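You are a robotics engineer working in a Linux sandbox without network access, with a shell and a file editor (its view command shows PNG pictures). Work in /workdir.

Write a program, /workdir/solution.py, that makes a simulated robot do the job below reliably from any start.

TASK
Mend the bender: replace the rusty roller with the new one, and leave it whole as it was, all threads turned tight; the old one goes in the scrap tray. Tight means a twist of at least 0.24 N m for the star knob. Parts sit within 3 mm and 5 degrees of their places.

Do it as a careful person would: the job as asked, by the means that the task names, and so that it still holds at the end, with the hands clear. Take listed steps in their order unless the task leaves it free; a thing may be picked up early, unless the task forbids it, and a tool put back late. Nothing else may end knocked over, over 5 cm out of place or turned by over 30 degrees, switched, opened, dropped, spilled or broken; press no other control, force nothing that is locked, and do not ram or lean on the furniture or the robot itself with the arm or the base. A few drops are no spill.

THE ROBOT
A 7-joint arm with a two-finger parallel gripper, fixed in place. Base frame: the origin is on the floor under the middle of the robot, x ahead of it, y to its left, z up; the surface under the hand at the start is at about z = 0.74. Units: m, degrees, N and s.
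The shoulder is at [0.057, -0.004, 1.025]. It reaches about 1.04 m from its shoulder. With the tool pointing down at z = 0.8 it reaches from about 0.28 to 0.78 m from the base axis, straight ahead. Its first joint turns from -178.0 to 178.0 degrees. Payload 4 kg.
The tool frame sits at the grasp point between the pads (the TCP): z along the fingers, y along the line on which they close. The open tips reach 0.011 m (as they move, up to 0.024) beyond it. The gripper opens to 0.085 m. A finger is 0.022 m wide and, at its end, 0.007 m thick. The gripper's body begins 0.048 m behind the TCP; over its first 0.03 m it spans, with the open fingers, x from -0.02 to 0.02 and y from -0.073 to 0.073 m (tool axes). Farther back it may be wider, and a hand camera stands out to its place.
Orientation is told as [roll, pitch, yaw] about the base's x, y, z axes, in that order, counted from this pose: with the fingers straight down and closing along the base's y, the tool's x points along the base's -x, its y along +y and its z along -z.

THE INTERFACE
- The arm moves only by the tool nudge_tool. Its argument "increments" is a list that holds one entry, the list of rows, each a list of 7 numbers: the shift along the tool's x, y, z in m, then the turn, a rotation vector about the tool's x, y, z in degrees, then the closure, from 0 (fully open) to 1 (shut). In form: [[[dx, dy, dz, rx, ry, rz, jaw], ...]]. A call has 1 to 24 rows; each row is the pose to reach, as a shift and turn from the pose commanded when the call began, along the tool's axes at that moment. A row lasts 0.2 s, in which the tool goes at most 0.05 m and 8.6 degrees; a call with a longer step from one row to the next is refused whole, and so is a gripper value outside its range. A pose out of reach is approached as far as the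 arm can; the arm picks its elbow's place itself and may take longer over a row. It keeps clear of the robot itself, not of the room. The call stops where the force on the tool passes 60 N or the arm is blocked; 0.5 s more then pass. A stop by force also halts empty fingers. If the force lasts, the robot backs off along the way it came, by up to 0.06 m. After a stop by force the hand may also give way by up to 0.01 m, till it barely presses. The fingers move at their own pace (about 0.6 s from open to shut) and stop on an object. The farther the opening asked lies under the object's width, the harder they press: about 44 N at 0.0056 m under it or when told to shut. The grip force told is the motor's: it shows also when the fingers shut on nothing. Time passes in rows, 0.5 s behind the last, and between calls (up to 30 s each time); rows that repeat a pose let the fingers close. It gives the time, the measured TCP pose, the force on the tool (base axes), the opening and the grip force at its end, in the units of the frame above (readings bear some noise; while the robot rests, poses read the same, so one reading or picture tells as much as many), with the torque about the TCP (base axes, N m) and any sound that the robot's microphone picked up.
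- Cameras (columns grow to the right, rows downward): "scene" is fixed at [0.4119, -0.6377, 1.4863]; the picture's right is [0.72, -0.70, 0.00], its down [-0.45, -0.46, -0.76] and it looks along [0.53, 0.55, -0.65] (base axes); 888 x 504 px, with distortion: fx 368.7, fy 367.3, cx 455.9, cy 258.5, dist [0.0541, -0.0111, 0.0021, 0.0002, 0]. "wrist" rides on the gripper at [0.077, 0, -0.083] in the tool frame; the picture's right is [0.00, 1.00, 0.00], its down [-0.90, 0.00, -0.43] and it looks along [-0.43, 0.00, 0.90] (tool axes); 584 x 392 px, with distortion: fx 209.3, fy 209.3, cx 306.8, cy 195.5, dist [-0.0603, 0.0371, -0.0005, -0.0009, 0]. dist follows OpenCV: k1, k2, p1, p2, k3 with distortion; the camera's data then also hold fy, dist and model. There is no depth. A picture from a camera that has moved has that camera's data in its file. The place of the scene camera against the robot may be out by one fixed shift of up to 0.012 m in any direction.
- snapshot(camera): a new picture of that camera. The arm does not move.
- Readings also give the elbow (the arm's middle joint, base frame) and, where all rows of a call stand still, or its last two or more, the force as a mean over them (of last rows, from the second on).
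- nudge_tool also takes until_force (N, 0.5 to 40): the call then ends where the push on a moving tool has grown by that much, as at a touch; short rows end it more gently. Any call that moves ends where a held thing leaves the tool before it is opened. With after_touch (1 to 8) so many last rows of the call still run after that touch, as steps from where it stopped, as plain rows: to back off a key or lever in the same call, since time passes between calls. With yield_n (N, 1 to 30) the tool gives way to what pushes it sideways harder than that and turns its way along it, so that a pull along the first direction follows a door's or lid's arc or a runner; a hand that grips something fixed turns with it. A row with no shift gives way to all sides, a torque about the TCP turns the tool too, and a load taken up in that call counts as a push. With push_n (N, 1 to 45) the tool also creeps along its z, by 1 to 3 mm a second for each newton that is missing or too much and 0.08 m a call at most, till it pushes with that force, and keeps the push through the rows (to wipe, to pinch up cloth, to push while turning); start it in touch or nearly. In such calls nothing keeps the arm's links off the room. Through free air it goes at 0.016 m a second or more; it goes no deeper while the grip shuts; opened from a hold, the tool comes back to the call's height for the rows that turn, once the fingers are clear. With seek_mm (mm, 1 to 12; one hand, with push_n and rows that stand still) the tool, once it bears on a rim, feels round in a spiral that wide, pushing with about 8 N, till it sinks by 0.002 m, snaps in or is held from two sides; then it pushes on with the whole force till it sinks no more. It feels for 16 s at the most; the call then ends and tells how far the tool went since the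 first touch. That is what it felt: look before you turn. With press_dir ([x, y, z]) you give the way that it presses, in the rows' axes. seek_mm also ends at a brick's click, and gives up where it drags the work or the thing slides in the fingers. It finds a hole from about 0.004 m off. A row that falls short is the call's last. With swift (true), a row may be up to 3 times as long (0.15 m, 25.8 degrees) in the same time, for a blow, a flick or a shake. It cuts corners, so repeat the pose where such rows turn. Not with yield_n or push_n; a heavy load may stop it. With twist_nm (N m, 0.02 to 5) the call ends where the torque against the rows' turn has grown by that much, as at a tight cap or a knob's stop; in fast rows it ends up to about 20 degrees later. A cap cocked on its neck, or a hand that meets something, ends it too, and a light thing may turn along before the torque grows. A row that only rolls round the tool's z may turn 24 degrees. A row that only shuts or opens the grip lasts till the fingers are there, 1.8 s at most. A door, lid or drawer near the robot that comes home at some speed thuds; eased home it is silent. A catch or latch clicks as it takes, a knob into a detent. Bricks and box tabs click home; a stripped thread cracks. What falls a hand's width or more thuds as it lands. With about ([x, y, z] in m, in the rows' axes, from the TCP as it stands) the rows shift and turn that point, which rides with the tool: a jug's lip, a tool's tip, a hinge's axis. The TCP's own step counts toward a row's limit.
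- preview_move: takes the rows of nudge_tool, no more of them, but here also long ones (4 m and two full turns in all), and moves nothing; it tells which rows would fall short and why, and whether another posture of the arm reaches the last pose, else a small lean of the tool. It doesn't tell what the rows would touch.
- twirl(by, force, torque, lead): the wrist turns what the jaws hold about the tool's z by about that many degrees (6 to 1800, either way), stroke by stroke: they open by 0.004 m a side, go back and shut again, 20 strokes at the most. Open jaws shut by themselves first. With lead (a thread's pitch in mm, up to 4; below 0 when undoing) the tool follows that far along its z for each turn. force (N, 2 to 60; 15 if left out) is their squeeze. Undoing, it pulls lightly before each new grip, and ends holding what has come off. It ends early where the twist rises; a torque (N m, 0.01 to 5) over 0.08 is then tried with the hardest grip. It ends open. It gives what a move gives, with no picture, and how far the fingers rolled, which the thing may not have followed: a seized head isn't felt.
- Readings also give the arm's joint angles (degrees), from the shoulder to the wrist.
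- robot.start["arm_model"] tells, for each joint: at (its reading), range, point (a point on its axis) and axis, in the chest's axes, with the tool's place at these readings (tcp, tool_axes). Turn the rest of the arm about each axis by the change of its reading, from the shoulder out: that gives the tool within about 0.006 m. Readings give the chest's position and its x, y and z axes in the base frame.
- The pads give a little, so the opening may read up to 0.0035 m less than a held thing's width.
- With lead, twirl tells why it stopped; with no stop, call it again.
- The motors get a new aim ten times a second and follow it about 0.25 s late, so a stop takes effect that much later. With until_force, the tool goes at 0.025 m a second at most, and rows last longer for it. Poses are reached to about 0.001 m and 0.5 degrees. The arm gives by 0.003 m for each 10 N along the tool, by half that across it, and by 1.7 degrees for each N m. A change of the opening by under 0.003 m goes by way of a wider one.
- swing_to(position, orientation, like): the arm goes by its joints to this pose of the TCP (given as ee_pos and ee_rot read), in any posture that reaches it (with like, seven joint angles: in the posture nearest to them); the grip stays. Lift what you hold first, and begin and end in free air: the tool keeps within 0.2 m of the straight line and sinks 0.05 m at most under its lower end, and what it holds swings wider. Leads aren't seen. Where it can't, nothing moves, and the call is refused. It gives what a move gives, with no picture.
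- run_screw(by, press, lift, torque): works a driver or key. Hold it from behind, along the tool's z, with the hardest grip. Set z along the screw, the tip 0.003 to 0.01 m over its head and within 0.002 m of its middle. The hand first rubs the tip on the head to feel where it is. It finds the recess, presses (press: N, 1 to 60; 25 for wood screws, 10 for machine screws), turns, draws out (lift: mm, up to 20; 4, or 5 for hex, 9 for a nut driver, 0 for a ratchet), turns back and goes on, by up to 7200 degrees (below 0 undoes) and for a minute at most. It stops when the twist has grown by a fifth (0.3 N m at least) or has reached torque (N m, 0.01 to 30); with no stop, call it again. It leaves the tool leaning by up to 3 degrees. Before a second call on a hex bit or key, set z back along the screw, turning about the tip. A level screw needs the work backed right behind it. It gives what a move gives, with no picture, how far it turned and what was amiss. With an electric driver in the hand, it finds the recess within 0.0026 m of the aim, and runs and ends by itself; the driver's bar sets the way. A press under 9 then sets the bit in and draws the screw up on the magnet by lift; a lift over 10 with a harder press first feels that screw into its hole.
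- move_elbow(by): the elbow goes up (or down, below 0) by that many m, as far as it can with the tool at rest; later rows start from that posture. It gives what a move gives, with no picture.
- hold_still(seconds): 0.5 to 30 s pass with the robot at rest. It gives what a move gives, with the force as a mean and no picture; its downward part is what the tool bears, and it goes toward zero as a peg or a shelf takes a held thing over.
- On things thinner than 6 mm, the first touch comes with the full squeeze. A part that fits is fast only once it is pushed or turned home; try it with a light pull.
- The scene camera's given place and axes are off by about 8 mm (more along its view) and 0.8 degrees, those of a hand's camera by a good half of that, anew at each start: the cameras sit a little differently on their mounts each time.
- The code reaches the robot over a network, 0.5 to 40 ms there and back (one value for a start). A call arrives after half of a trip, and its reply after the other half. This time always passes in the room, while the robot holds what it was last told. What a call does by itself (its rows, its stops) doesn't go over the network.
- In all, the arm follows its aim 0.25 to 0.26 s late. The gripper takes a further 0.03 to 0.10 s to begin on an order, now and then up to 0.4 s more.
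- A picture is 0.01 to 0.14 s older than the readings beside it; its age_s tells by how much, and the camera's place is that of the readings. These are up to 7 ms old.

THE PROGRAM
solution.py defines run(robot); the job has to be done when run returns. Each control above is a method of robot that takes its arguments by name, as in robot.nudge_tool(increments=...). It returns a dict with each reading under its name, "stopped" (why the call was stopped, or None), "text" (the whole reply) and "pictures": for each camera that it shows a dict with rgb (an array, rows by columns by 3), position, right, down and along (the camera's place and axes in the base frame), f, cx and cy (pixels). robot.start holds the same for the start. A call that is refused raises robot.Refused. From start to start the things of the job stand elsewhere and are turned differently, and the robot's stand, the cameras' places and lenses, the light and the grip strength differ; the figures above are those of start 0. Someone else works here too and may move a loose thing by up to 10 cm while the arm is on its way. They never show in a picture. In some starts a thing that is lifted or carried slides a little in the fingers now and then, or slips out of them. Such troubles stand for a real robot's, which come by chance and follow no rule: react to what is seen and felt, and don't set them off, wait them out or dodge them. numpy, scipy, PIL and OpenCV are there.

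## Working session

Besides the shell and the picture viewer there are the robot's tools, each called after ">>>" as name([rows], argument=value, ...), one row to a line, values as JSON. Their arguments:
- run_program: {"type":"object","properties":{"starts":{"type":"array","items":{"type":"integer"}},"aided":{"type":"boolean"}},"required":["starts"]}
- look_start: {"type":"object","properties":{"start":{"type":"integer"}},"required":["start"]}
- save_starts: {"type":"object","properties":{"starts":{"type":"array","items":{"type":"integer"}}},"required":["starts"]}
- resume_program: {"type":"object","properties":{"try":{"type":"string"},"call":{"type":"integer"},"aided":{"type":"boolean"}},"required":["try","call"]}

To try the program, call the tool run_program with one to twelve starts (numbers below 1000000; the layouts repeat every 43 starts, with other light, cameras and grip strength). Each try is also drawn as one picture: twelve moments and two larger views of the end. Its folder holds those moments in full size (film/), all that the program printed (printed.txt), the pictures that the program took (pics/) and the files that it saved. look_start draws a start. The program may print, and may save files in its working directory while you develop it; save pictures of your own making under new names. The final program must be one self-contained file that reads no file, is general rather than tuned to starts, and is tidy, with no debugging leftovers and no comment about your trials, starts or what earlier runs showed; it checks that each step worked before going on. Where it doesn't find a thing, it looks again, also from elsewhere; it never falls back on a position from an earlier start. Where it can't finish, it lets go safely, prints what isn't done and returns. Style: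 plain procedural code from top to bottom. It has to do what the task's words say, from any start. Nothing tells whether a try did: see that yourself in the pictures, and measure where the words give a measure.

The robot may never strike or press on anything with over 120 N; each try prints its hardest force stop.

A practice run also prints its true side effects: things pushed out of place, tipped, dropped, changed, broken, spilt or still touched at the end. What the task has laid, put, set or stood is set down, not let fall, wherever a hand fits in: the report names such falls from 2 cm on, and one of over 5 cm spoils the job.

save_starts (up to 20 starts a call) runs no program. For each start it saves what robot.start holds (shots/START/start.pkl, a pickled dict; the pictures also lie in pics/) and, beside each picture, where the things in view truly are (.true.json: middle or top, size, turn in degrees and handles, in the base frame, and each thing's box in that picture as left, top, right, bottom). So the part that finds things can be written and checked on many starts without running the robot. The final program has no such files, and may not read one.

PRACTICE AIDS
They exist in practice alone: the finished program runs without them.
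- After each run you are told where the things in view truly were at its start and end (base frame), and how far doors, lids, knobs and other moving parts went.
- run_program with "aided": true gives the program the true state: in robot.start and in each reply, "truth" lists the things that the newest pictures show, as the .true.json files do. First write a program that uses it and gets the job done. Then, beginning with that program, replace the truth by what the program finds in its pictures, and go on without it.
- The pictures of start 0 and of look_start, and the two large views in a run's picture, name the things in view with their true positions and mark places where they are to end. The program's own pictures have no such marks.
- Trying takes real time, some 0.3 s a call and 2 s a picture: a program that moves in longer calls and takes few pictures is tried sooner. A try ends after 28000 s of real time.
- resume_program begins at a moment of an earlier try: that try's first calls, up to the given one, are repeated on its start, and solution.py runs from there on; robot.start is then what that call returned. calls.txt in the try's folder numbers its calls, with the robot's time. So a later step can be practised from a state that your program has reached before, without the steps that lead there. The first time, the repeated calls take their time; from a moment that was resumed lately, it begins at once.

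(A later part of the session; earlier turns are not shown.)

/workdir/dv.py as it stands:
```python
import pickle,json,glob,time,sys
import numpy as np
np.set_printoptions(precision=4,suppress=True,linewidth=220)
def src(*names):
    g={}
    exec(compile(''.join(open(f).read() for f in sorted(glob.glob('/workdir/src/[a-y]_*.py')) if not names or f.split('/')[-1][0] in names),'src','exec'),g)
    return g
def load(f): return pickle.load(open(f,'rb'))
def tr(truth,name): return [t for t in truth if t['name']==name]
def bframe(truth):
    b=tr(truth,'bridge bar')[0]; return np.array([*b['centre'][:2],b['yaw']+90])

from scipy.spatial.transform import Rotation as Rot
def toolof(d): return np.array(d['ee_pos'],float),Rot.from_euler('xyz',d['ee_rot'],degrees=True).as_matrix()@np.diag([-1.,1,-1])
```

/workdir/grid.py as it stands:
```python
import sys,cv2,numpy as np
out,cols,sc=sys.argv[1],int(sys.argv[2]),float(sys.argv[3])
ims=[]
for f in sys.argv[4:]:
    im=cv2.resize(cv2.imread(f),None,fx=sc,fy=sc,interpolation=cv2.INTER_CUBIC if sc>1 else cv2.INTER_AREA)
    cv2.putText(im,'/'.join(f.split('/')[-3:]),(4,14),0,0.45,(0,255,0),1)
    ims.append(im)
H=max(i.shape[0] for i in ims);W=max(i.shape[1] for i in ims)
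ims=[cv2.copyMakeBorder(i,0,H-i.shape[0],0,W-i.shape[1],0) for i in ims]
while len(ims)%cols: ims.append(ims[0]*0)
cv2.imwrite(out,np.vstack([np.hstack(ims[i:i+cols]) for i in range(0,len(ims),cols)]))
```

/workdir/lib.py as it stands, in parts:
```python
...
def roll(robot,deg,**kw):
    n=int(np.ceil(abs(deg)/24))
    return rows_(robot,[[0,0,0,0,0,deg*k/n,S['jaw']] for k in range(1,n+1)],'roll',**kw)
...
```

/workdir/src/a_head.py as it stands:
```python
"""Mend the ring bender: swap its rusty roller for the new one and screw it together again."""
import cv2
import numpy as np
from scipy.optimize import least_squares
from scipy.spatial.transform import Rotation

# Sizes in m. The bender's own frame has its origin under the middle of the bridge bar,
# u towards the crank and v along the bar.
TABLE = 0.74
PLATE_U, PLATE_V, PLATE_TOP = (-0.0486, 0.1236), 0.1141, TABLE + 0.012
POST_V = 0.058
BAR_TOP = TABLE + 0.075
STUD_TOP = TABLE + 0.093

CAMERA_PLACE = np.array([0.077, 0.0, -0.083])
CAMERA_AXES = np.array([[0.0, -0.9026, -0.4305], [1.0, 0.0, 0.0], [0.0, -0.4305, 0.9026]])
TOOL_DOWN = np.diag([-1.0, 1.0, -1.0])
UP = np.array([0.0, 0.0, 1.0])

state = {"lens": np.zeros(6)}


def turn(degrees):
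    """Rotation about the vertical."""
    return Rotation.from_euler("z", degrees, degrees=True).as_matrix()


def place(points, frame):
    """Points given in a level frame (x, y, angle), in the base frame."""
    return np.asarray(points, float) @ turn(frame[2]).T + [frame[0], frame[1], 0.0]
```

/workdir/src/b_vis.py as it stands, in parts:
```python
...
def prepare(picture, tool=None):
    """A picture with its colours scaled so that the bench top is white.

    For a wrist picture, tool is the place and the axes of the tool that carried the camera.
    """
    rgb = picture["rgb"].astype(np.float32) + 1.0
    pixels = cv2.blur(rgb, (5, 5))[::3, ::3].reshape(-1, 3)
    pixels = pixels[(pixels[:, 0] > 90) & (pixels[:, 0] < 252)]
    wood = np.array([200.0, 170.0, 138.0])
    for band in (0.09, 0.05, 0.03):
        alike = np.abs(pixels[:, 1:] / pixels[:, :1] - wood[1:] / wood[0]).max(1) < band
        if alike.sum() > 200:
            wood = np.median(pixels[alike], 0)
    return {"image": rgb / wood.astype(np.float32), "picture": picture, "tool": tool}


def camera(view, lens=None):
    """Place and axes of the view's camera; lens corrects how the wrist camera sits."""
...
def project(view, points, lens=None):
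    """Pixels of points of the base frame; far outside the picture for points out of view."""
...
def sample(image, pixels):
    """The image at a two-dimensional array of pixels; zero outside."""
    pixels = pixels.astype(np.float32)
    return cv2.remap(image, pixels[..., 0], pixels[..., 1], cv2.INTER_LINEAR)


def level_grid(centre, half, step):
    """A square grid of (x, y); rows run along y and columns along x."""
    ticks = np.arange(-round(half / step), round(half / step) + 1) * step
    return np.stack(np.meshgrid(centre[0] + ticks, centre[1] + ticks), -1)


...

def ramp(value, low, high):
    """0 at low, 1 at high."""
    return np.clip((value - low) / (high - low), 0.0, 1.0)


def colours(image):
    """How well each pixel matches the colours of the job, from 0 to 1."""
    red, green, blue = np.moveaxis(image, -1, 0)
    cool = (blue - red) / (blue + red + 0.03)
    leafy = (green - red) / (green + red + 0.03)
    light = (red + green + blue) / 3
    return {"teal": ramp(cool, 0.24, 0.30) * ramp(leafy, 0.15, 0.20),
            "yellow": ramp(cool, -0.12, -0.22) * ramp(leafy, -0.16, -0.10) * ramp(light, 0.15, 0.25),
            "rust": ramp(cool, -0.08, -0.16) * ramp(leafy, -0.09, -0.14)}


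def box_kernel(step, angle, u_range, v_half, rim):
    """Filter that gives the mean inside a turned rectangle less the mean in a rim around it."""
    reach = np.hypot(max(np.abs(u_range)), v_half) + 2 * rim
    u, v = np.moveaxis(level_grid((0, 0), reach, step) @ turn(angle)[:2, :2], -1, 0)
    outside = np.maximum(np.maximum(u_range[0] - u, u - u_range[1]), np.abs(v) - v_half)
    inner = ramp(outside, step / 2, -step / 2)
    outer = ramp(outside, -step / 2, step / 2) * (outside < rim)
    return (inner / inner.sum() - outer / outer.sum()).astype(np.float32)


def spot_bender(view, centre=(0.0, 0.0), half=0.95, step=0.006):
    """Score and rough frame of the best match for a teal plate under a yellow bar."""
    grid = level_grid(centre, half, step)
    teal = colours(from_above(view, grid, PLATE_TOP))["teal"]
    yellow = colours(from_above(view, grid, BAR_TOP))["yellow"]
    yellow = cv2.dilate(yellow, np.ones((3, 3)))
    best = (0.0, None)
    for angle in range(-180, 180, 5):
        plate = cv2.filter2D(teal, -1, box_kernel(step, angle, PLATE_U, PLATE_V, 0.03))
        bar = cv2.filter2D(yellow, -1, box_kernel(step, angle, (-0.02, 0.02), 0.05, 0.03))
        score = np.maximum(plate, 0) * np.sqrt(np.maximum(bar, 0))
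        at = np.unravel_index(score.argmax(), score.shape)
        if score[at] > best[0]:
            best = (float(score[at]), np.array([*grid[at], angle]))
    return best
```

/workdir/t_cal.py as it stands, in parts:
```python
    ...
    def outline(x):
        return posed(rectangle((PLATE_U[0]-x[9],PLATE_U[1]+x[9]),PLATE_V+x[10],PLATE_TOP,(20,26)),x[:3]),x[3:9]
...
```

```bash
cd /workdir && cat > src/c_fit.py <<'EOF'

# ---------------------------------------------------------------- outlines
# An outline is an array of rows: a point on the edge of a level face, the way the edge runs
# there (with the face on its left), and the depth of the wall that may show below it.

def rectangle(u_range, v_half, height, counts, wall=0.0):
    """Outline of a level rectangle, short of its corners."""
    near, far = u_range
    corners = np.array([(far, -v_half), (far, v_half), (near, v_half), (near, -v_half)])
    rows = []
    for start, end, count in zip(corners, np.roll(corners, -1, 0), counts * 2):
        way = (end - start) / np.linalg.norm(end - start)
        rows += [[*point, height, *way, 0.0, wall]
                 for point in np.linspace(start + 0.004 * way, end - 0.004 * way, count)]
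    return np.array(rows)


def circle(radius, height, count, v=0.0, lobes=0.0, wall=0.0):
    """Outline of a level disc, or of a five-lobed star."""
    a = np.linspace(0, 2 * np.pi, count, endpoint=False)
    points = (radius + lobes * np.cos(5 * a))[:, None] * np.stack([np.cos(a), np.sin(a)], 1)
    ways = np.roll(points, -1, 0) - np.roll(points, 1, 0)
    ways /= np.linalg.norm(ways, axis=1, keepdims=True)
    return np.column_stack([points + [0.0, v], np.full(count, height), ways,
                            np.zeros(count), np.full(count, wall)])


def seen_outline(view, outline, position, axes, lens=None):
    """Pixels and outward normals of an outline whose frame has this place and these axes."""
    points, ways = outline[:, :3] @ axes.T + position, outline[:, 3:6] @ axes.T
    facing = (np.cross(ways, axes[:, 2]) * (camera(view)[0] - points)).sum(1) > 0
    points = points - (facing * outline[:, 6])[:, None] * axes[:, 2]
    pixels = project(view, points, lens)
    normals = (project(view, points + 0.0005 * ways, lens) - pixels)[:, ::-1] * [-1, 1]
    return pixels, normals / np.maximum(np.linalg.norm(normals, axis=1, keepdims=True), 1e-9)


def find_edges(view, pixels, normals, reach, tone):
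    """How far along each normal the colour changes most, and by how much.

    tone weighs red, green and blue so that the inside is the higher; None takes any change.
    """
    steps = np.arange(-reach - 1.5, reach + 1.6, 0.5)
    sideways = normals[:, None, ::-1] * [1, -1]
    line = pixels[:, None] + steps[:, None] * normals[:, None]
    profile = sum(sample(view["image"], line + k * sideways) for k in (-0.7, 0.0, 0.7)) / 3
    change = profile[:, :-4] - profile[:, 4:]
    strength = np.linalg.norm(change, axis=2) if tone is None else change @ tone
    rows, best = np.arange(len(pixels)), strength[:, 1:-1].argmax(1) + 1
    before, peak, after = (strength[rows, best + k] for k in (-1, 0, 1))
    offset = steps[best + 2] + 0.25 * (after - before) / np.maximum(2 * peak - before - after, 1e-6)
    height, width = view["image"].shape[:2]
    inside = (line.min(1) > 1).all(1) & (line.max(1) < [width - 2, height - 2]).all(1)
    return offset, peak * (inside & (peak >= before) & (peak >= after))


def fit_outline(views, draw, start, spread, reaches, tone=None):
    """Adjust the numbers x till the pixels of draw(view, x) lie on edges in all views.

    spread tells how far off each number may be at the start. Returns x and, for each view,
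    the share of the outline that found its edge.
    """
    start, spread = np.array(start, float), np.array(spread, float)
    scaled = np.zeros(len(start))
    for reach in reaches:
        drawn = [draw(view, start + scaled * spread) for view in views]
        offset, strength = np.hstack([find_edges(view, *lines, reach, tone)
                                      for view, lines in zip(views, drawn)])
        pixels, normals = np.hstack(drawn)
        used = strength > 0.06

        def misfit(trial):
            moved = np.vstack([draw(view, start + trial * spread)[0] for view in views]) - pixels
            return np.where(used, (moved * normals).sum(1) - offset, 0.0)

        scaled = least_squares(lambda trial: np.r_[misfit(trial), 0.3 * trial], scaled,
                               loss="cauchy", f_scale=0.15 * reach, max_nfev=12).x
    good = used & (np.abs(misfit(scaled)) < 0.8)
    return start + scaled * spread, good.reshape(len(views), -1).mean(1)


def calibrate(views, rough):
    """Fit the bender's plate in wrist views; gives its frame and how the camera really sits."""
    plate = rectangle(PLATE_U, PLATE_V, PLATE_TOP, (26, 20), PLATE_TOP - TABLE)

    def draw(view, x):
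        return seen_outline(view, plate, [x[0], x[1], 0.0], turn(x[2]), x[3:])

    spread = [0.005, 0.005, 2.0] + [0.003] * 3 + [0.008] * 3
    x, shares = fit_outline(views, draw, [*rough, *np.zeros(6)], spread, (10, 6, 3, 2),
                            np.array([-1.0, 0.0, 1.0]))
    return x[:3], x[3:], shares

EOF
sed -i 's/PLATE_U, PLATE_V, PLATE_TOP = .*/PLATE_U, PLATE_V, PLATE_TOP = (-0.0488, 0.1234), 0.114, TABLE + 0.012/' src/a_head.py
cat > t_shape.py <<'EOF'
from dv import *
globals().update(src('a','b','c'))
cals={}
for s in [0,3,7,12,20,40,45,48,51,57,66,75]:
    ds=[load(f'runs/014_start{s}/{n}.pkl') for n in 'c1,c0,c2,c3,c4,c5,c6'.split(',')]
    f=bframe(ds[0]['truth']); views=[prepare(d['pic'],toolof(d)) for d in ds]
    state['lens']=np.zeros(6)
    sc,fr=spot_bender(views[0],f[:2],0.25,0.004)
    F,state['lens'],sh=calibrate(views,fr); cals[s]=(F,state['lens'])
    R=turn(-f[2])[:2,:2]; e=F-f; e[:2]=R@e[:2]
    out=[]
    for v in (-1,1):
        c=place([0,v*POST_V,0],f)
        def draw(view,x): return seen_outline(view,circle(x[4],0.023,50,lobes=x[5],wall=0.009),x[:3],turn(x[3]))
        x,s2=fit_outline(views[4:],draw,[c[0],c[1],0.815,f[2]+180,0.0168,0.002],[.002,.002,.002,10,.001,.001],(4,3,2))
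        out.append(f'{np.round(R@(x[:2]-c[:2])*1e3,1)} z{(x[2]-.815)*1e3:.1f} a{x[3]-f[2]-180:.1f} r{x[4]*1e3:.1f} l{x[5]*1e3:.1f} {np.round(s2,2)}')
    print(s,np.round(e*[1e3,1e3,1],2),np.round(sh,1),*out)
pickle.dump(cals,open('cals14.pkl','wb'))
EOF
python3 t_shape.py
python3 - <<'EOF'
import cv2,numpy as np
ims=[]
for f,(x,y) in [('runs/011_start1/k1_around.png',(306,270)),('runs/013_start40/kA_off.png',(306,270)),('runs/010_start1/col_around.png',(306,270)),('runs/014_start20/new1.png',(306,100)),('runs/014_start3/new1.png',(306,100)),('runs/014_start48/new1.png',(306,100))]:
    im=cv2.imread('/workdir/'+f)[y-55:y+55,x-55:x+55]
    ims.append(cv2.resize(im,None,fx=4,fy=4,interpolation=cv2.INTER_CUBIC))
cv2.imwrite('/workdir/v/g.png',np.vstack([np.hstack(ims[:3]),np.hstack(ims[3:])]))
EOF
```

```text
0 [ 0.02 -0.18  0.15] [0.9 0.7 0.9 0.9 0.9 0.6 0.5] [0.3 0.2] z1.1 a-0.1 r16.6 l1.9 [0.82 0.94 0.88] [ 0.2 -0.2] z0.9 a0.5 r16.4 l2.0 [0.82 0.94 0.  ]
3 [-0.12 -0.46 -0.01] [0.9 0.6 0.9 0.9 0.9 0.6 0.5] [-0.1 -0.1] z0.5 a0.1 r16.8 l1.9 [0.74 0.82 0.9 ] [-0.  -0.2] z0.8 a0.1 r16.6 l1.9 [0.86 0.86 0.  ]
7 [-0.04 -0.25  0.13] [0.8 0.8 0.9 0.9 0.9 0.6 0.5] [ 0.4 -0.1] z0.5 a0.2 r16.8 l1.9 [0.68 0.84 0.86] [ 0.2 -0.3] z0.7 a0.0 r16.5 l2.1 [0.88 0.9  0.  ]
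12 [-0.04 -0.41  0.1 ] [0.9 0.6 0.8 0.9 0.8 0.6 0.5] [ 0.3 -0.2] z0.6 a0.3 r16.8 l2.0 [0.84 0.82 0.92] [ 0.2 -0.4] z0.5 a0.3 r16.6 l2.0 [0.78 0.76 0.  ]
20 [-0.14 -0.22 -0.03] [0.9 0.7 0.9 0.9 0.9 0.6 0.5] [-0.1 -0. ] z0.4 a-0.2 r16.7 l1.9 [0.72 0.86 0.86] [0. 0.] z-1.0 a0.4 r16.7 l2.0 [0.78 0.8  0.  ]
40 [ 0.2  -0.13  0.03] [0.9 0.6 0.8 0.9 0.9 0.6 0.5] [0.3 0.4] z1.1 a-0.4 r16.7 l1.9 [0.78 0.86 0.96] [0.2 0. ] z0.7 a0.2 r16.6 l2.1 [0.78 0.82 0.  ]
45 [ 0.02 -0.27  0.11] [0.9 0.7 0.8 0.9 0.9 0.6 0.5] [0.1 0.1] z1.0 a0.1 r16.6 l1.9 [0.78 0.8  0.94] [ 0.1 -0.7] z0.9 a0.8 r16.3 l2.1 [0.8  0.94 0.  ]
48 [-0.14 -0.01  0.07] [0.9 0.7 0.8 0.9 0.9 0.6 0.5] [0.1 0.2] z0.4 a0.0 r16.7 l1.9 [0.84 0.88 0.84] [-0. -0.] z0.4 a0.5 r16.5 l2.1 [0.8  0.82 0.  ]
51 [-0.07 -0.54  0.1 ] [0.9 0.8 0.8 0.9 0.9 0.6 0.5] [ 0.3 -0.5] z0.3 a-0.4 r16.7 l2.0 [0.84 0.88 0.92] [ 0.  -0.5] z0.7 a0.4 r16.6 l2.0 [0.84 0.66 0.  ]
57 [-0.13 -0.22  0.07] [0.9 0.6 0.9 0.9 0.9 0.6 0.5] [0.1 0.6] z1.8 a-0.5 r16.6 l1.9 [0.8  0.9  0.82] [-0.1  0.2] z1.0 a0.6 r16.5 l2.0 [0.82 0.96 0.  ]
66 [-0.19 -0.31  0.02] [0.9 0.6 0.9 0.9 0.9 0.6 0.5] [0. 0.] z1.1 a-0.2 r16.6 l1.9 [0.78 0.94 0.9 ] [ 0.  -0.2] z0.1 a0.3 r16.5 l2.0 [0.86 0.76 0.  ]
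75 [ 0.13 -0.38  0.08] [0.9 0.6 0.9 0.9 0.9 0.6 0.5] [ 0.5 -0.1] z0.5 a-0.2 r16.7 l1.9 [0.8  0.9  0.96] [ 0.4 -0.4] z1.1 a0.1 r16.5 l2.0 [0.78 0.94 0.  ][ WARN:0@0.018] global loadsave.cpp:275 findDecoder imread_('/workdir/runs/011_start1/k1_around.png'): can't open/read file: check file path/integrity
Traceback (most recent call last):
  File "<stdin>", line 4, in <module>
TypeError: 'NoneType' object is not subscriptable
```

View /workdir/v/g.png

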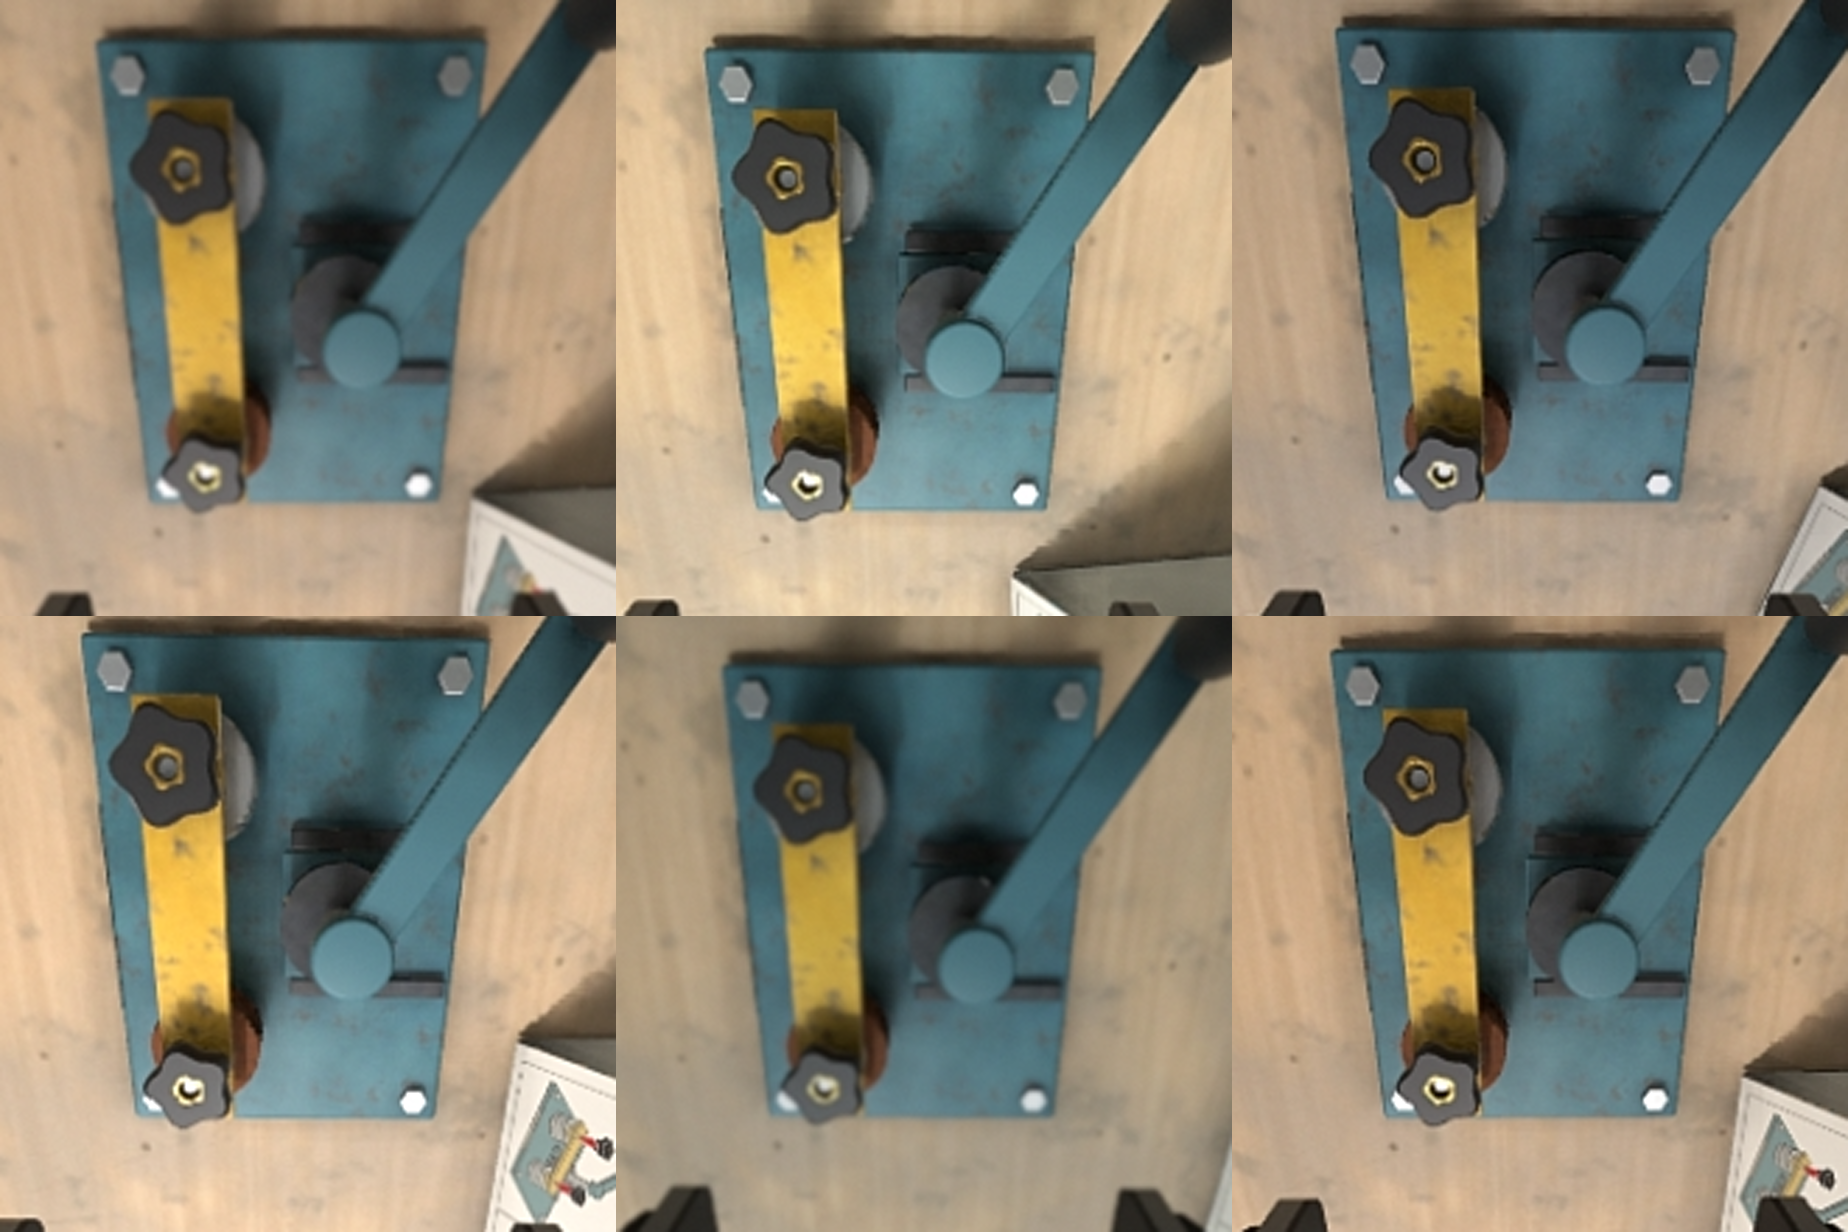

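```bash
cd /workdir && python3 - <<'EOF'
import cv2,numpy as np
ims=[]
for f,(x,y) in [('runs/012_start1/k1_around.png',(306,270)),('runs/013_start40/kA_off.png',(306,270)),('runs/010_start1/col_held.png',(306,255)),('runs/010_start1/rus_held.png',(306,270)),('runs/014_start20/new1.png',(306,100)),('runs/014_start3/new1.png',(306,100)),('runs/014_start48/new1.png',(306,100)),('runs/014_start3/tray.png',(330,120))]:
    h=90 if 'tray' in f else 60
    im=cv2.imread('/workdir/'+f)[y-h:y+h,x-h:x+h]
    ims.append(cv2.resize(im,(420,420),interpolation=cv2.INTER_CUBIC))
cv2.imwrite('/workdir/v/g.png',np.vstack([np.hstack(ims[:4]),np.hstack(ims[4:])]))
EOF
python3 grid.py v/g2.png 4 0.7 runs/014_start{0,7,12,20,40,57,66,75}/tray.png
```

```text
(no output)
```

View /workdir/v/g.png

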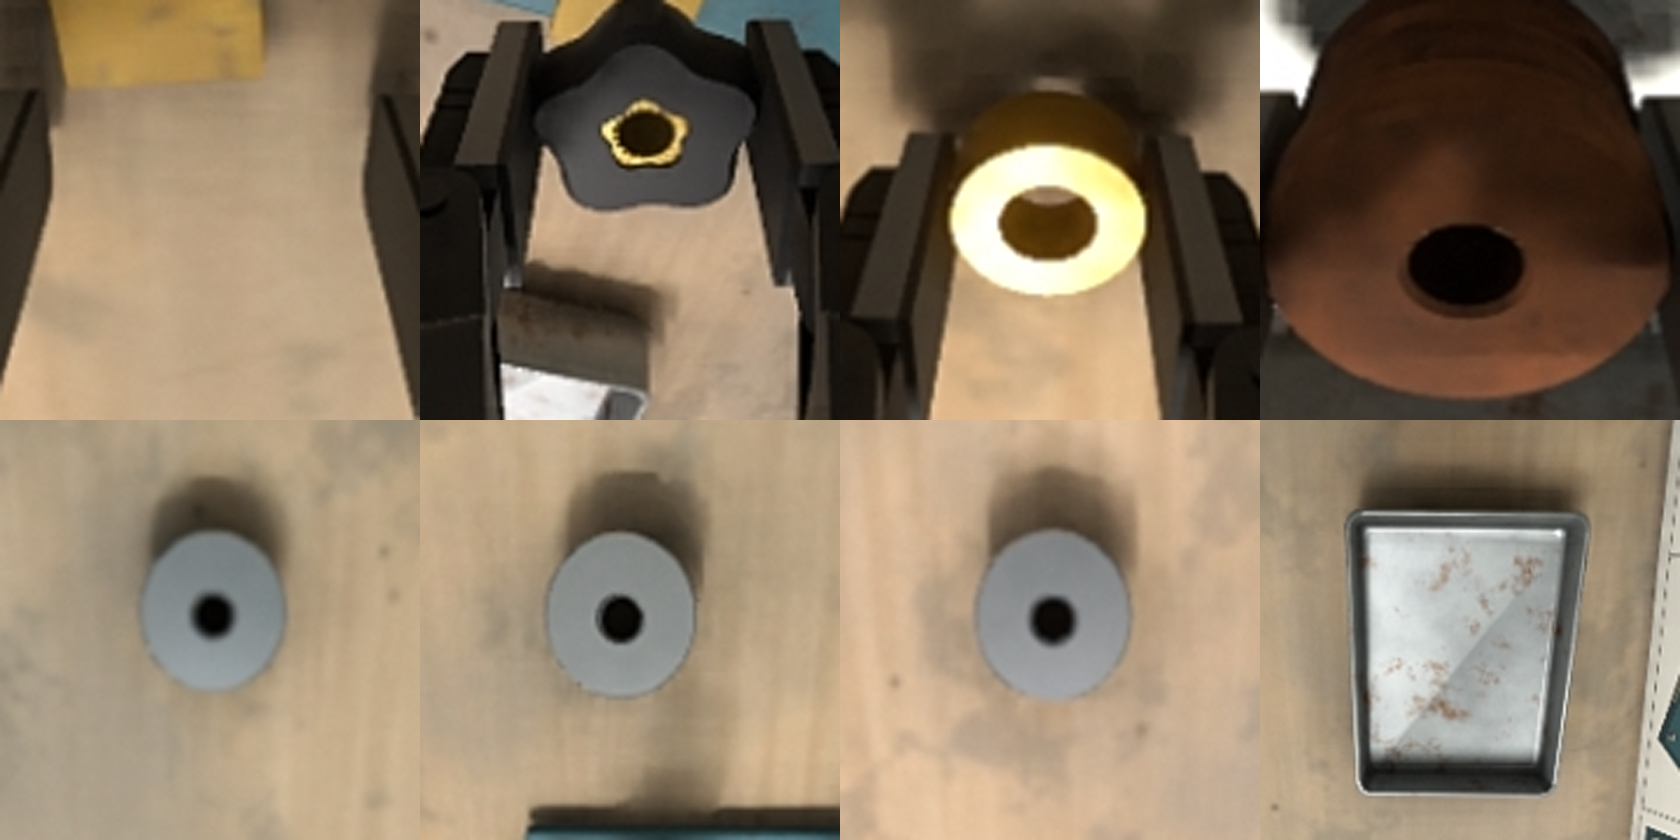

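View /workdir/v/g2.png

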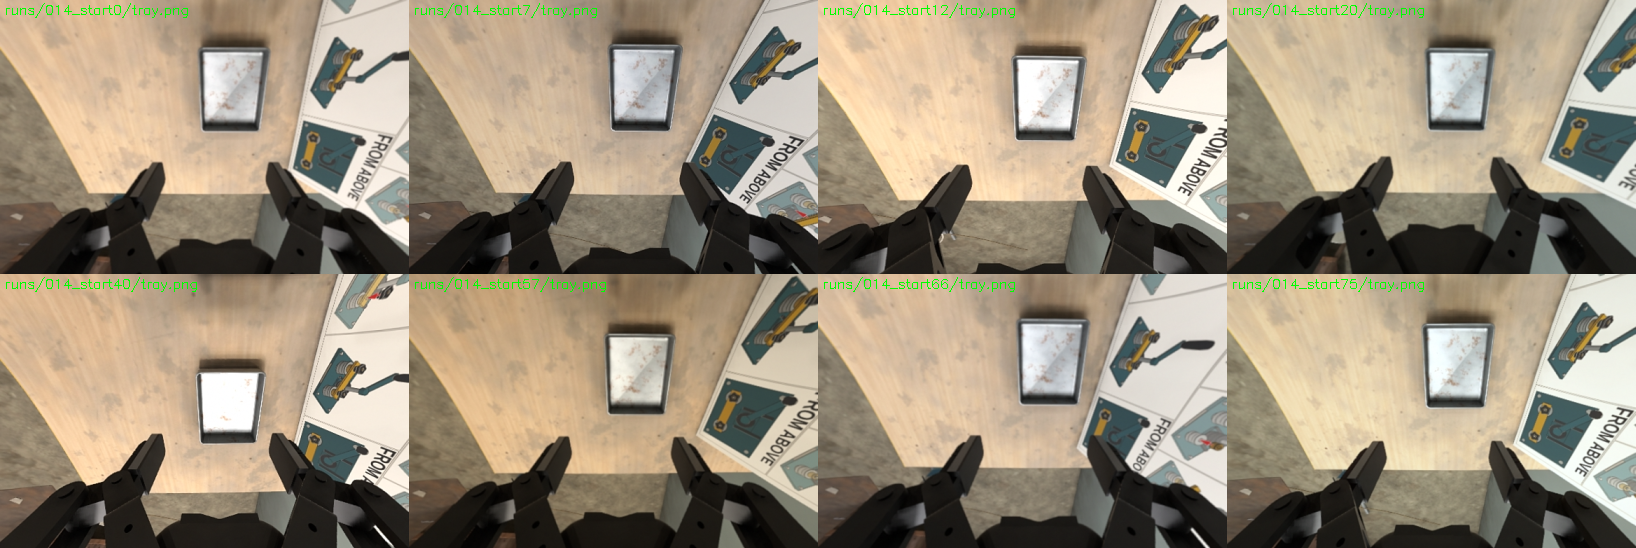

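```bash
cd /workdir && cat > src/a_head.py <<'EOF'
"""Mend the ring bender: swap its rusty roller for the new one and screw it together again."""
import cv2
import numpy as np
from scipy.optimize import least_squares
from scipy.spatial.transform import Rotation

# Lengths are in m and angles in degrees. The bender's own frame lies under the middle of the
# bridge bar, with u towards the crank and v along the bar.
TABLE = 0.74
PLATE_U, PLATE_V, PLATE_TOP = (-0.0488, 0.1234), 0.114, TABLE + 0.012
POST_V, STUD_TOP = 0.058, TABLE + 0.093
CRANK_HUB, CRANK_HANDLE = np.array([0.062, 0.0]), np.array([0.124, 0.097])
PITCH = 0.00125
TIGHT = 0.45
CARRY, OVER_CRANK = TABLE + 0.15, TABLE + 0.25

# half: half sizes of a box, or a radius; seat: height of the underside in the bender;
# grip: height of the TCP over the underside; width: the opening when held;
# symmetry: the turn after which it looks the same.
KINDS = {
    "knob": {"half": 0.0167, "lobes": 0.002, "height": 0.024, "seat": TABLE + 0.075, "grip": 0.028,
             "width": 0.035, "opening": 0.048, "colour": "black", "symmetry": 72},
    "bar": {"half": (0.015, 0.082), "height": 0.008, "seat": TABLE + 0.067, "grip": 0.0255,
            "width": 0.030, "opening": 0.042, "colour": "yellow", "symmetry": 180},
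    "collar": {"half": 0.015, "height": 0.014, "seat": TABLE + 0.052, "grip": 0.027,
               "width": 0.030, "opening": 0.046, "colour": "brass", "symmetry": 0},
    "roller": {"half": 0.0255, "height": 0.032, "seat": TABLE + 0.020, "grip": 0.029,
               "width": 0.052, "opening": 0.068, "colour": "steel", "symmetry": 0},
    "rusty": {"half": 0.0255, "height": 0.032, "seat": TABLE + 0.020, "grip": 0.028,
              "width": 0.052, "opening": 0.068, "colour": "rust", "symmetry": 0},
    "tray": {"half": (0.06, 0.075), "height": 0.035, "colour": "tin", "symmetry": 180},
}
BORE, BAR_HOLE = 0.0077, 0.0046
BAR_GRIP = 0.033        # the bar is held this far from its middle, clear of the crank's hub
KNOB_LEAD_IN = 0.0075   # an unscrewed knob rests this far over its seat

FULL_OPENING = 0.0853
# The hand as boxes in the tool frame: x from, x to, half width along y, height over the TCP.
HAND = [(-0.02, 0.02, 0.073, 0.048), (-0.045, 0.045, 0.045, 0.078), (0.04, 0.1, 0.03, 0.06)]
CAMERA_PLACE = np.array([0.077, 0.0, -0.083])
CAMERA_AXES = np.array([[0.0, -0.9026, -0.4305], [1.0, 0.0, 0.0], [0.0, -0.4305, 0.9026]])
TOOL_DOWN = np.diag([-1.0, 1.0, -1.0])
UP = np.array([0.0, 0.0, 1.0])

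state = {}
parts = {}


def rotation(vector):
    """Matrix of a rotation vector."""
    return Rotation.from_rotvec(np.array(vector, float), degrees=True).as_matrix()


def turn(angle):
    """Matrix of a turn about the vertical."""
    return rotation([0.0, 0.0, angle])


def from_bender(points):
    """Points (u, v) of the bender's frame as (x, y)."""
    x, y, angle = state["bender"]
    return np.asarray(points, float) @ turn(angle)[:2, :2].T + [x, y]


def to_bender(points):
    """Points (x, y) as (u, v) of the bender's frame."""
    x, y, angle = state["bender"]
    return (np.asarray(points, float) - [x, y]) @ turn(angle)[:2, :2]


def level_grid(centre, half, step):
    """A square grid of (x, y); rows run along y and columns along x."""
    ticks = np.arange(-round(half / step), round(half / step) + 1) * step
    return np.stack(np.meshgrid(centre[0] + ticks, centre[1] + ticks), -1)


def outside(shape, offsets, angle):
    """How far points lie outside a turned shape; offsets are from its middle."""
    u, v = np.moveaxis(offsets @ turn(angle)[:2, :2], -1, 0)
    if np.ndim(shape["half"]):
        return np.maximum(np.abs(u) - shape["half"][0], np.abs(v) - shape["half"][1])
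    return np.hypot(u, v) - shape["half"] - shape.get("lobes", 0.0) * np.cos(5 * np.arctan2(v, u))

EOF
python3 - <<'EOF'
s=open('/workdir/src/b_vis.py').read()
a=s.index('def level_grid')
s=s[:a]+'''def ramp(value, low, high):
    """0 at low, 1 at high."""
    return np.clip((value - low) / (high - low), 0.0, 1.0)


def likeness(view, grid, height, colour):
    """How well each point of a level grid matches a colour, and whether the view shows it."""
    pixels = project(view, np.dstack([grid, np.full(grid.shape[:2], height)]))
    red, green, blue = np.moveaxis(sample(view["image"], pixels), -1, 0)
    cool = (blue - red) / (blue + red + 0.03)
    leafy = (green - red) / (green + red + 0.03)
    light = (red + green + blue) / 3
    grey = ramp(cool, 0.07, 0.12) * ramp(cool, 0.33, 0.28)
    yellow = ramp(cool, -0.12, -0.22) * ramp(leafy, -0.16, -0.10) * ramp(light, 0.12, 0.2)
    glare = ramp(sample(view["picture"]["rgb"], pixels)[..., 1], 238.0, 250.0)
    match = {"teal": ramp(cool, 0.24, 0.30) * ramp(leafy, 0.15, 0.20),
             "yellow": yellow,
             "brass": np.maximum(yellow, glare),
             "rust": ramp(cool, -0.08, -0.16) * ramp(leafy, -0.09, -0.14),
             "steel": grey * ramp(light, 0.3, 0.4),
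             "tin": grey,
             "black": np.maximum(grey * ramp(light, 0.8, 0.65), ramp(light, 0.22, 0.15)),
             "any": np.maximum(ramp(np.abs(cool), 0.1, 0.14), ramp(light, 0.2, 0.15))}[colour]
    shown = sample(view["shown"], pixels) > 0.99
    return (match * shown).astype(np.float32), shown.astype(np.float32)


def match_shape(match, shown, shape, angle, step, rim, shift=(0.0, 0.0)):
    """For each place of a turned shape: the mean match inside it less that in a rim around it."""
    offsets = level_grid((0, 0), np.linalg.norm(shape["half"]) + np.hypot(*shift) + 1.5 * rim, step)
    distance = outside(shape, offsets - turn(angle)[:2, :2] @ shift, angle)
    inner = ramp(distance, step / 2, -step / 2)
    if not np.ndim(shape["half"]):
        inner = inner * (np.linalg.norm(offsets, axis=2) > BORE)
    means = []
    for weights in (inner, ramp(distance, -step / 2, step / 2) * (distance < rim)):
        weights = (weights / weights.sum()).astype(np.float32)
        seen = cv2.filter2D(shown, -1, weights, borderType=cv2.BORDER_CONSTANT)
        total = cv2.filter2D(match, -1, weights, borderType=cv2.BORDER_CONSTANT)
        means.append(total / np.maximum(seen, 0.7))
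    return means[0] - means[1]


def spot_bender(view, centre, half, step):
    """Score and rough frame of the best match for a teal plate under a yellow bar."""
    grid = level_grid(centre, half, step)
    teal = likeness(view, grid, PLATE_TOP, "teal")
    yellow = likeness(view, grid, KINDS["knob"]["seat"], "yellow")
    yellow = (cv2.dilate(yellow[0], np.ones((3, 3))), yellow[1])
    plate = {"half": (np.ptp(PLATE_U) / 2, PLATE_V)}
    best = (0.0, None)
    for angle in range(-180, 180, 5):
        on_plate = match_shape(*teal, plate, angle, step, 0.03, (np.mean(PLATE_U), 0.0))
        on_bar = match_shape(*yellow, {"half": (0.02, 0.05)}, angle, step, 0.03)
        score = np.maximum(on_plate, 0) * np.sqrt(np.maximum(on_bar, 0))
        at = np.unravel_index(score.argmax(), score.shape)
        if score[at] > best[0]:
            best = (float(score[at]), np.array([*grid[at], angle]))
    return best


def spot_things(view, kind, centre, half, base=TABLE):
    """Likely places of things of a kind that stand at height base: (score, pose), best first.

    A pose is x, y, the height of the underside, the turn, and the tilts about x and y.
    """
    shape = KINDS[kind]
    step = 0.004 if kind == "tray" else 0.002
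    grid = level_grid(centre, half + np.linalg.norm(shape["half"]) + 0.02, step)
    match, shown = likeness(view, grid, base + shape["height"], shape["colour"])
    angles = range(0, shape["symmetry"] or 1, 12 if kind == "knob" else 4)
    scores = np.array([match_shape(match, shown, shape, a, step, 0.012) for a in angles])
    score = scores.max(0) * (np.linalg.norm(grid - centre[:2], axis=2) < half)
    found = []
    while len(found) < 4 and score.max() > 0.4:
        at = np.unravel_index(score.argmax(), score.shape)
        angle = angles[scores[:, at[0], at[1]].argmax()]
        found.append((float(score[at]), np.array([*grid[at], base, angle, 0.0, 0.0])))
        score[outside(shape, grid - grid[at], angle) < 0.015] = 0.0
    return found

'''
s=s.replace('''    return {"image": rgb / wood.astype(np.float32), "picture": picture, "tool": tool}
''','''    shown = np.ones(rgb.shape[:2], np.float32)
    if tool is not None:
        shown[int(picture["cy"] + 0.14 * picture["fy"]):] = 0.0  # the fingers begin here
    return {"image": rgb / wood.astype(np.float32), "shown": shown, "picture": picture, "tool": tool}
''')
open('/workdir/src/b_vis.py','w').write(s)
s=open('/workdir/src/c_fit.py').read()
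s+='''
def outline_of(kind):
    """Outline of the top face of a kind of thing, with its holes."""
    shape = KINDS[kind]
    half, height = shape["half"], shape["height"]
    if kind == "knob":
        return circle(half, height - 0.0003, 60, lobes=shape["lobes"], wall=0.009)
    if kind == "tray":
        return rectangle((-half[0], half[0]), half[1], height, (16, 12))
    if kind == "bar":
        return np.vstack([rectangle((-half[0], half[0]), half[1], height, (24, 8)),
                          circle(BAR_HOLE, height, 12, -POST_V), circle(BAR_HOLE, height, 12, POST_V)])
    return np.vstack([circle(half, height, 48), circle(BORE, height, 20)])


def pose_axes(pose):
    """Axes of a thing in this pose."""
    return rotation([pose[4], pose[5], 0.0]) @ turn(pose[3])


def fit_thing(views, kind, guess):
    """Pose of a thing from its edges, and the share of them that the poorest view shows.

    Its height and tilt are measured only with two views or more.
    """
    outline = outline_of(kind)
    free = 1.0 if len(views) > 1 else 0.001
    spread = [0.003, 0.003, 0.004 * free, 5.0, 1.0 * free, 1.0 * free]
    pose, shares = fit_outline(views, lambda view, x: seen_outline(view, outline, x[:3], pose_axes(x)),
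                               guess, spread, (5, 3, 2))
    return pose, shares.min()

'''
open('/workdir/src/c_fit.py','w').write(s)
EOF
cat > t_find.py <<'EOF'
from dv import *
globals().update(src('a','b','c'))
cals=load('cals14.pkl')
for s in [0,3,7,12,20,40,45,48,51,57,66,75]:
    state['bender'],state['lens']=cals[s]
    o=f'{s}:'
    for n,kind in [('c0','roller'),('c3','roller'),('new0','roller'),('c3','tray'),('tray','tray')]:
        d=load(f'runs/014_start{s}/{n}.pkl'); v=prepare(d['pic'],toolof(d))
        allt=sum([load(f'runs/014_start{s}/{m}.pkl')['truth'] for m in ('scene','tray','new1','c3')],[])
        T=[t['centre'] for t in tr(allt,'roller') if t['centre'][2]<0.765][0] if kind=='roller' else [t['top'] for t in tr(allt,'scrap tray') if 'top' in t][0]
        t0=time.time(); f=spot_things(v,kind,toolof(d)[0],0.5)
        o+=f' |{n} '+' '.join(f'{sc:.2f}@{np.linalg.norm(p[:2]-T[:2])*1e3:.0f}' for sc,p in f)
        if n in('new0','tray') and f:
            p,sh=fit_thing([v],kind,f[0][1]); o+=f' fit {np.round((p[:2]-T[:2])*1e3,1)} {sh:.2f}'
    print(o,round(time.time()-t0,1))
state['lens']=np.zeros(6)
for n in ['new_over','rus_over','post_over','col_over']:
    d=load(f'runs/010_start1/{n}.pkl'); v=prepare(d['pic'],toolof(d))
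    for kind in ['knob','bar','collar','rusty','roller']:
        print(n,kind,[(round(sc,2),np.round(p[:2],3).tolist(),round(fit_thing([v],kind,p)[1],2)) for sc,p in spot_things(v,kind,toolof(d)[0],0.3)])
print([(t['name'],t.get('centre')) for t in d['truth']])
EOF
python3 t_find.py
```

```text
0: |c0 0.85@2 0.47@413 0.46@622 |c3 0.88@1 0.46@289 0.43@532 0.43@324 |new0 0.93@1 0.43@408 0.41@508 fit [0.1 0.2] 1.00 |c3 0.90@3 |tray 0.90@1 0.55@329 0.47@221 fit [ 3.1 -0. ] 0.45 2.0
3: |c0 0.87@4 0.49@466 0.46@502 |c3 0.90@2 0.56@407 0.46@217 0.45@278 |new0 0.94@0 0.64@97 0.51@493 0.45@453 fit [-0.2 -1.1] 1.00 |c3 0.89@4 |tray 0.90@1 0.51@334 0.42@236 fit [-2.9 -0.7] 0.45 2.0
7: |c0 0.79@2 0.74@658 |c3 0.81@1 0.45@401 0.43@657 0.42@658 |new0 0.54@589 0.45@337 fit [-486.  -347.3] 0.09 |c3 0.91@1 |tray 0.90@2 0.57@318 fit [ 2.9 -1. ] 0.45 2.0
12: |c0 0.93@1 0.47@625 0.41@222 |c3 0.91@2 0.51@219 0.44@174 0.43@327 |new0 0.93@2 0.51@175 0.46@435 0.42@297 fit [-0.2  0.5] 1.00 |c3 0.92@3 |tray 0.85@2 0.48@298 fit [ 2.8 -0.7] 0.43 2.1
20: |c0 0.92@1 0.48@631 0.40@304 |c3 0.91@1 0.43@201 0.43@403 0.43@367 |new0 0.92@1 0.50@162 0.41@322 fit [-0. -0.] 1.00 |c3 0.89@2 |tray 0.89@2 0.50@279 fit [-3.4 -0.2] 0.45 2.1
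40: |c0 0.87@3 0.46@382 0.40@631 |c3 0.87@6 0.46@229 0.43@495 0.42@476 |new0 0.93@1 0.51@378 0.46@317 fit [0.3 0.3] 1.00 |c3 0.91@3 |tray 0.93@2 0.62@273 0.60@256 fit [-2.7  2. ] 0.45 2.3
45: |c0 0.85@2 0.50@424 0.49@418 0.47@402 |c3 0.89@1 0.46@243 0.43@493 0.43@481 |new0 0.90@1 0.41@106 fit [-0.2  0.2] 1.00 |c3 0.90@2 |tray 0.89@2 0.54@314 0.41@214 0.40@268 fit [-2.9 -0.3] 0.43 2.1
48: |c0 0.86@3 0.63@369 0.50@405 0.45@618 |c3 0.88@1 0.48@302 0.44@325 0.43@517 |new0 0.94@0 fit [ 0.2 -0.1] 1.00 |c3 0.92@4 |tray 0.90@1 0.56@308 0.50@236 fit [ 2.9 -0. ] 0.45 2.2
51: |c0 0.80@3 0.60@420 0.46@566 |c3 0.85@3 0.47@281 0.43@532 0.42@536 |new0 0.94@0 0.73@492 fit [0.2 0.5] 1.00 |c3 0.92@2 |tray 0.90@2 0.47@282 fit [-2.8 -1. ] 0.45 3.1
57: |c0 0.86@3 0.46@419 0.44@302 |c3 0.89@2 0.46@222 0.44@305 0.43@493 |new0 0.93@1 0.55@152 0.49@419 0.46@355 fit [-0.2 -0.2] 1.00 |c3 0.89@3 |tray 0.85@2 0.50@292 0.45@316 fit [-2.9 -0.2] 0.45 2.7
66: |c0 0.88@2 0.52@515 0.44@447 |c3 0.91@1 0.44@223 0.44@271 0.43@475 |new0 0.91@2 0.62@436 0.62@493 0.50@95 fit [-0.5 -0.3] 1.00 |c3 0.90@3 |tray 0.90@2 0.51@311 0.46@203 fit [-3.4 -0.8] 0.45 3.0
75: |c0 0.87@3 0.52@302 0.47@658 0.42@335 |c3 0.86@3 0.47@309 0.45@323 0.43@531 |new0 0.93@0 0.61@494 0.42@306 fit [ 0.5 -0.5] 1.00 |c3 0.92@2 |tray 0.88@2 0.50@324 0.48@236 fit [ 3.1 -0.5] 0.45 3.1
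new_over knob [(0.83, [0.524, 0.16], np.float64(0.48)), (0.5, [0.222, 0.192], np.float64(0.18)), (0.49, [0.636, 0.092], np.float64(0.22)), (0.44, [0.738, 0.038], np.float64(0.2))]
new_over bar [(0.71, [0.534, 0.036], np.float64(0.43))]
new_over collar [(0.68, [0.698, 0.056], np.float64(0.32)), (0.57, [0.532, 0.102], np.float64(0.29)), (0.51, [0.53, 0.028], np.float64(0.15))]
new_over rusty []
new_over roller [(0.83, [0.44, 0.082], np.float64(0.4)), (0.64, [0.64, 0.076], np.float64(0.4))]
rus_over knob [(0.71, [0.424, 0.085], np.float64(0.13)), (0.59, [0.512, -0.085], np.float64(0.43))]
rus_over bar [(0.79, [0.526, 0.029], np.float64(0.47))]
rus_over collar [(0.72, [0.438, -0.083], np.float64(0.87)), (0.59, [0.528, -0.039], np.float64(0.28)), (0.5, [0.53, 0.107], np.float64(0.16)), (0.41, [0.528, 0.075], np.float64(0.18))]
rus_over rusty [(0.56, [0.638, -0.033], np.float64(0.28))]
rus_over roller [(0.7, [0.432, 0.089], np.float64(0.22)), (0.48, [0.926, -0.071], np.float64(0.12)), (0.43, [0.87, 0.033], np.float64(0.21))]
post_over knob [(0.73, [0.422, 0.084], np.float64(0.18)), (0.6, [0.512, -0.084], np.float64(0.45)), (0.4, [0.724, -0.002], np.float64(0.22))]
post_over bar [(0.8, [0.526, 0.028], np.float64(0.47))]
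post_over collar [(0.71, [0.438, -0.084], np.float64(0.79)), (0.58, [0.528, -0.038], np.float64(0.31)), (0.48, [0.53, 0.106], np.float64(0.15)), (0.41, [0.528, -0.008], np.float64(0.26))]
post_over rusty []
post_over roller [(0.65, [0.432, 0.088], np.float64(0.13)), (0.48, [0.92, -0.07], np.float64(0.15))]
col_over knob [(0.72, [0.421, 0.085], np.float64(0.18)), (0.56, [0.513, -0.083], np.float64(0.42))]
col_over bar [(0.79, [0.525, 0.029], np.float64(0.48)), (0.43, [0.525, 0.127], np.float64(0.19))]
col_over collar [(0.58, [0.527, -0.039], np.float64(0.28)), (0.46, [0.529, 0.107], np.float64(0.16)), (0.42, [0.527, 0.069], np.float64(0.15)), (0.41, [0.529, 0.039], np.float64(0.16))]
col_over rusty [(0.49, [0.637, -0.031], np.float64(0.28))]
col_over roller [(0.71, [0.431, 0.089], np.float64(0.25)), (0.47, [0.925, -0.073], np.float64(0.16)), (0.4, [0.869, 0.035], np.float64(0.15))]
[('roller', [0.638, 0.083, 0.776]), ('brass collar', [0.638, 0.083, 0.799]), ('roller', [0.44, 0.086, 0.756]), ('brass collar', [0.638, -0.033, 0.799]), ('bridge bar', [0.531, 0.032, 0.744]), ('star knob', [0.519, 0.16, 0.752]), ('star knob', [0.52, -0.08, 0.752]), ('rusty roller', [0.638, -0.033, 0.776]), ('scrap tray', None), ('bender crank', [0.719, 0.054, 0.823]), ('scrap tray', [0.648, -0.305, 0.757]), ('bender leaflet', [0.97, -0.144, 0.873])]
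```

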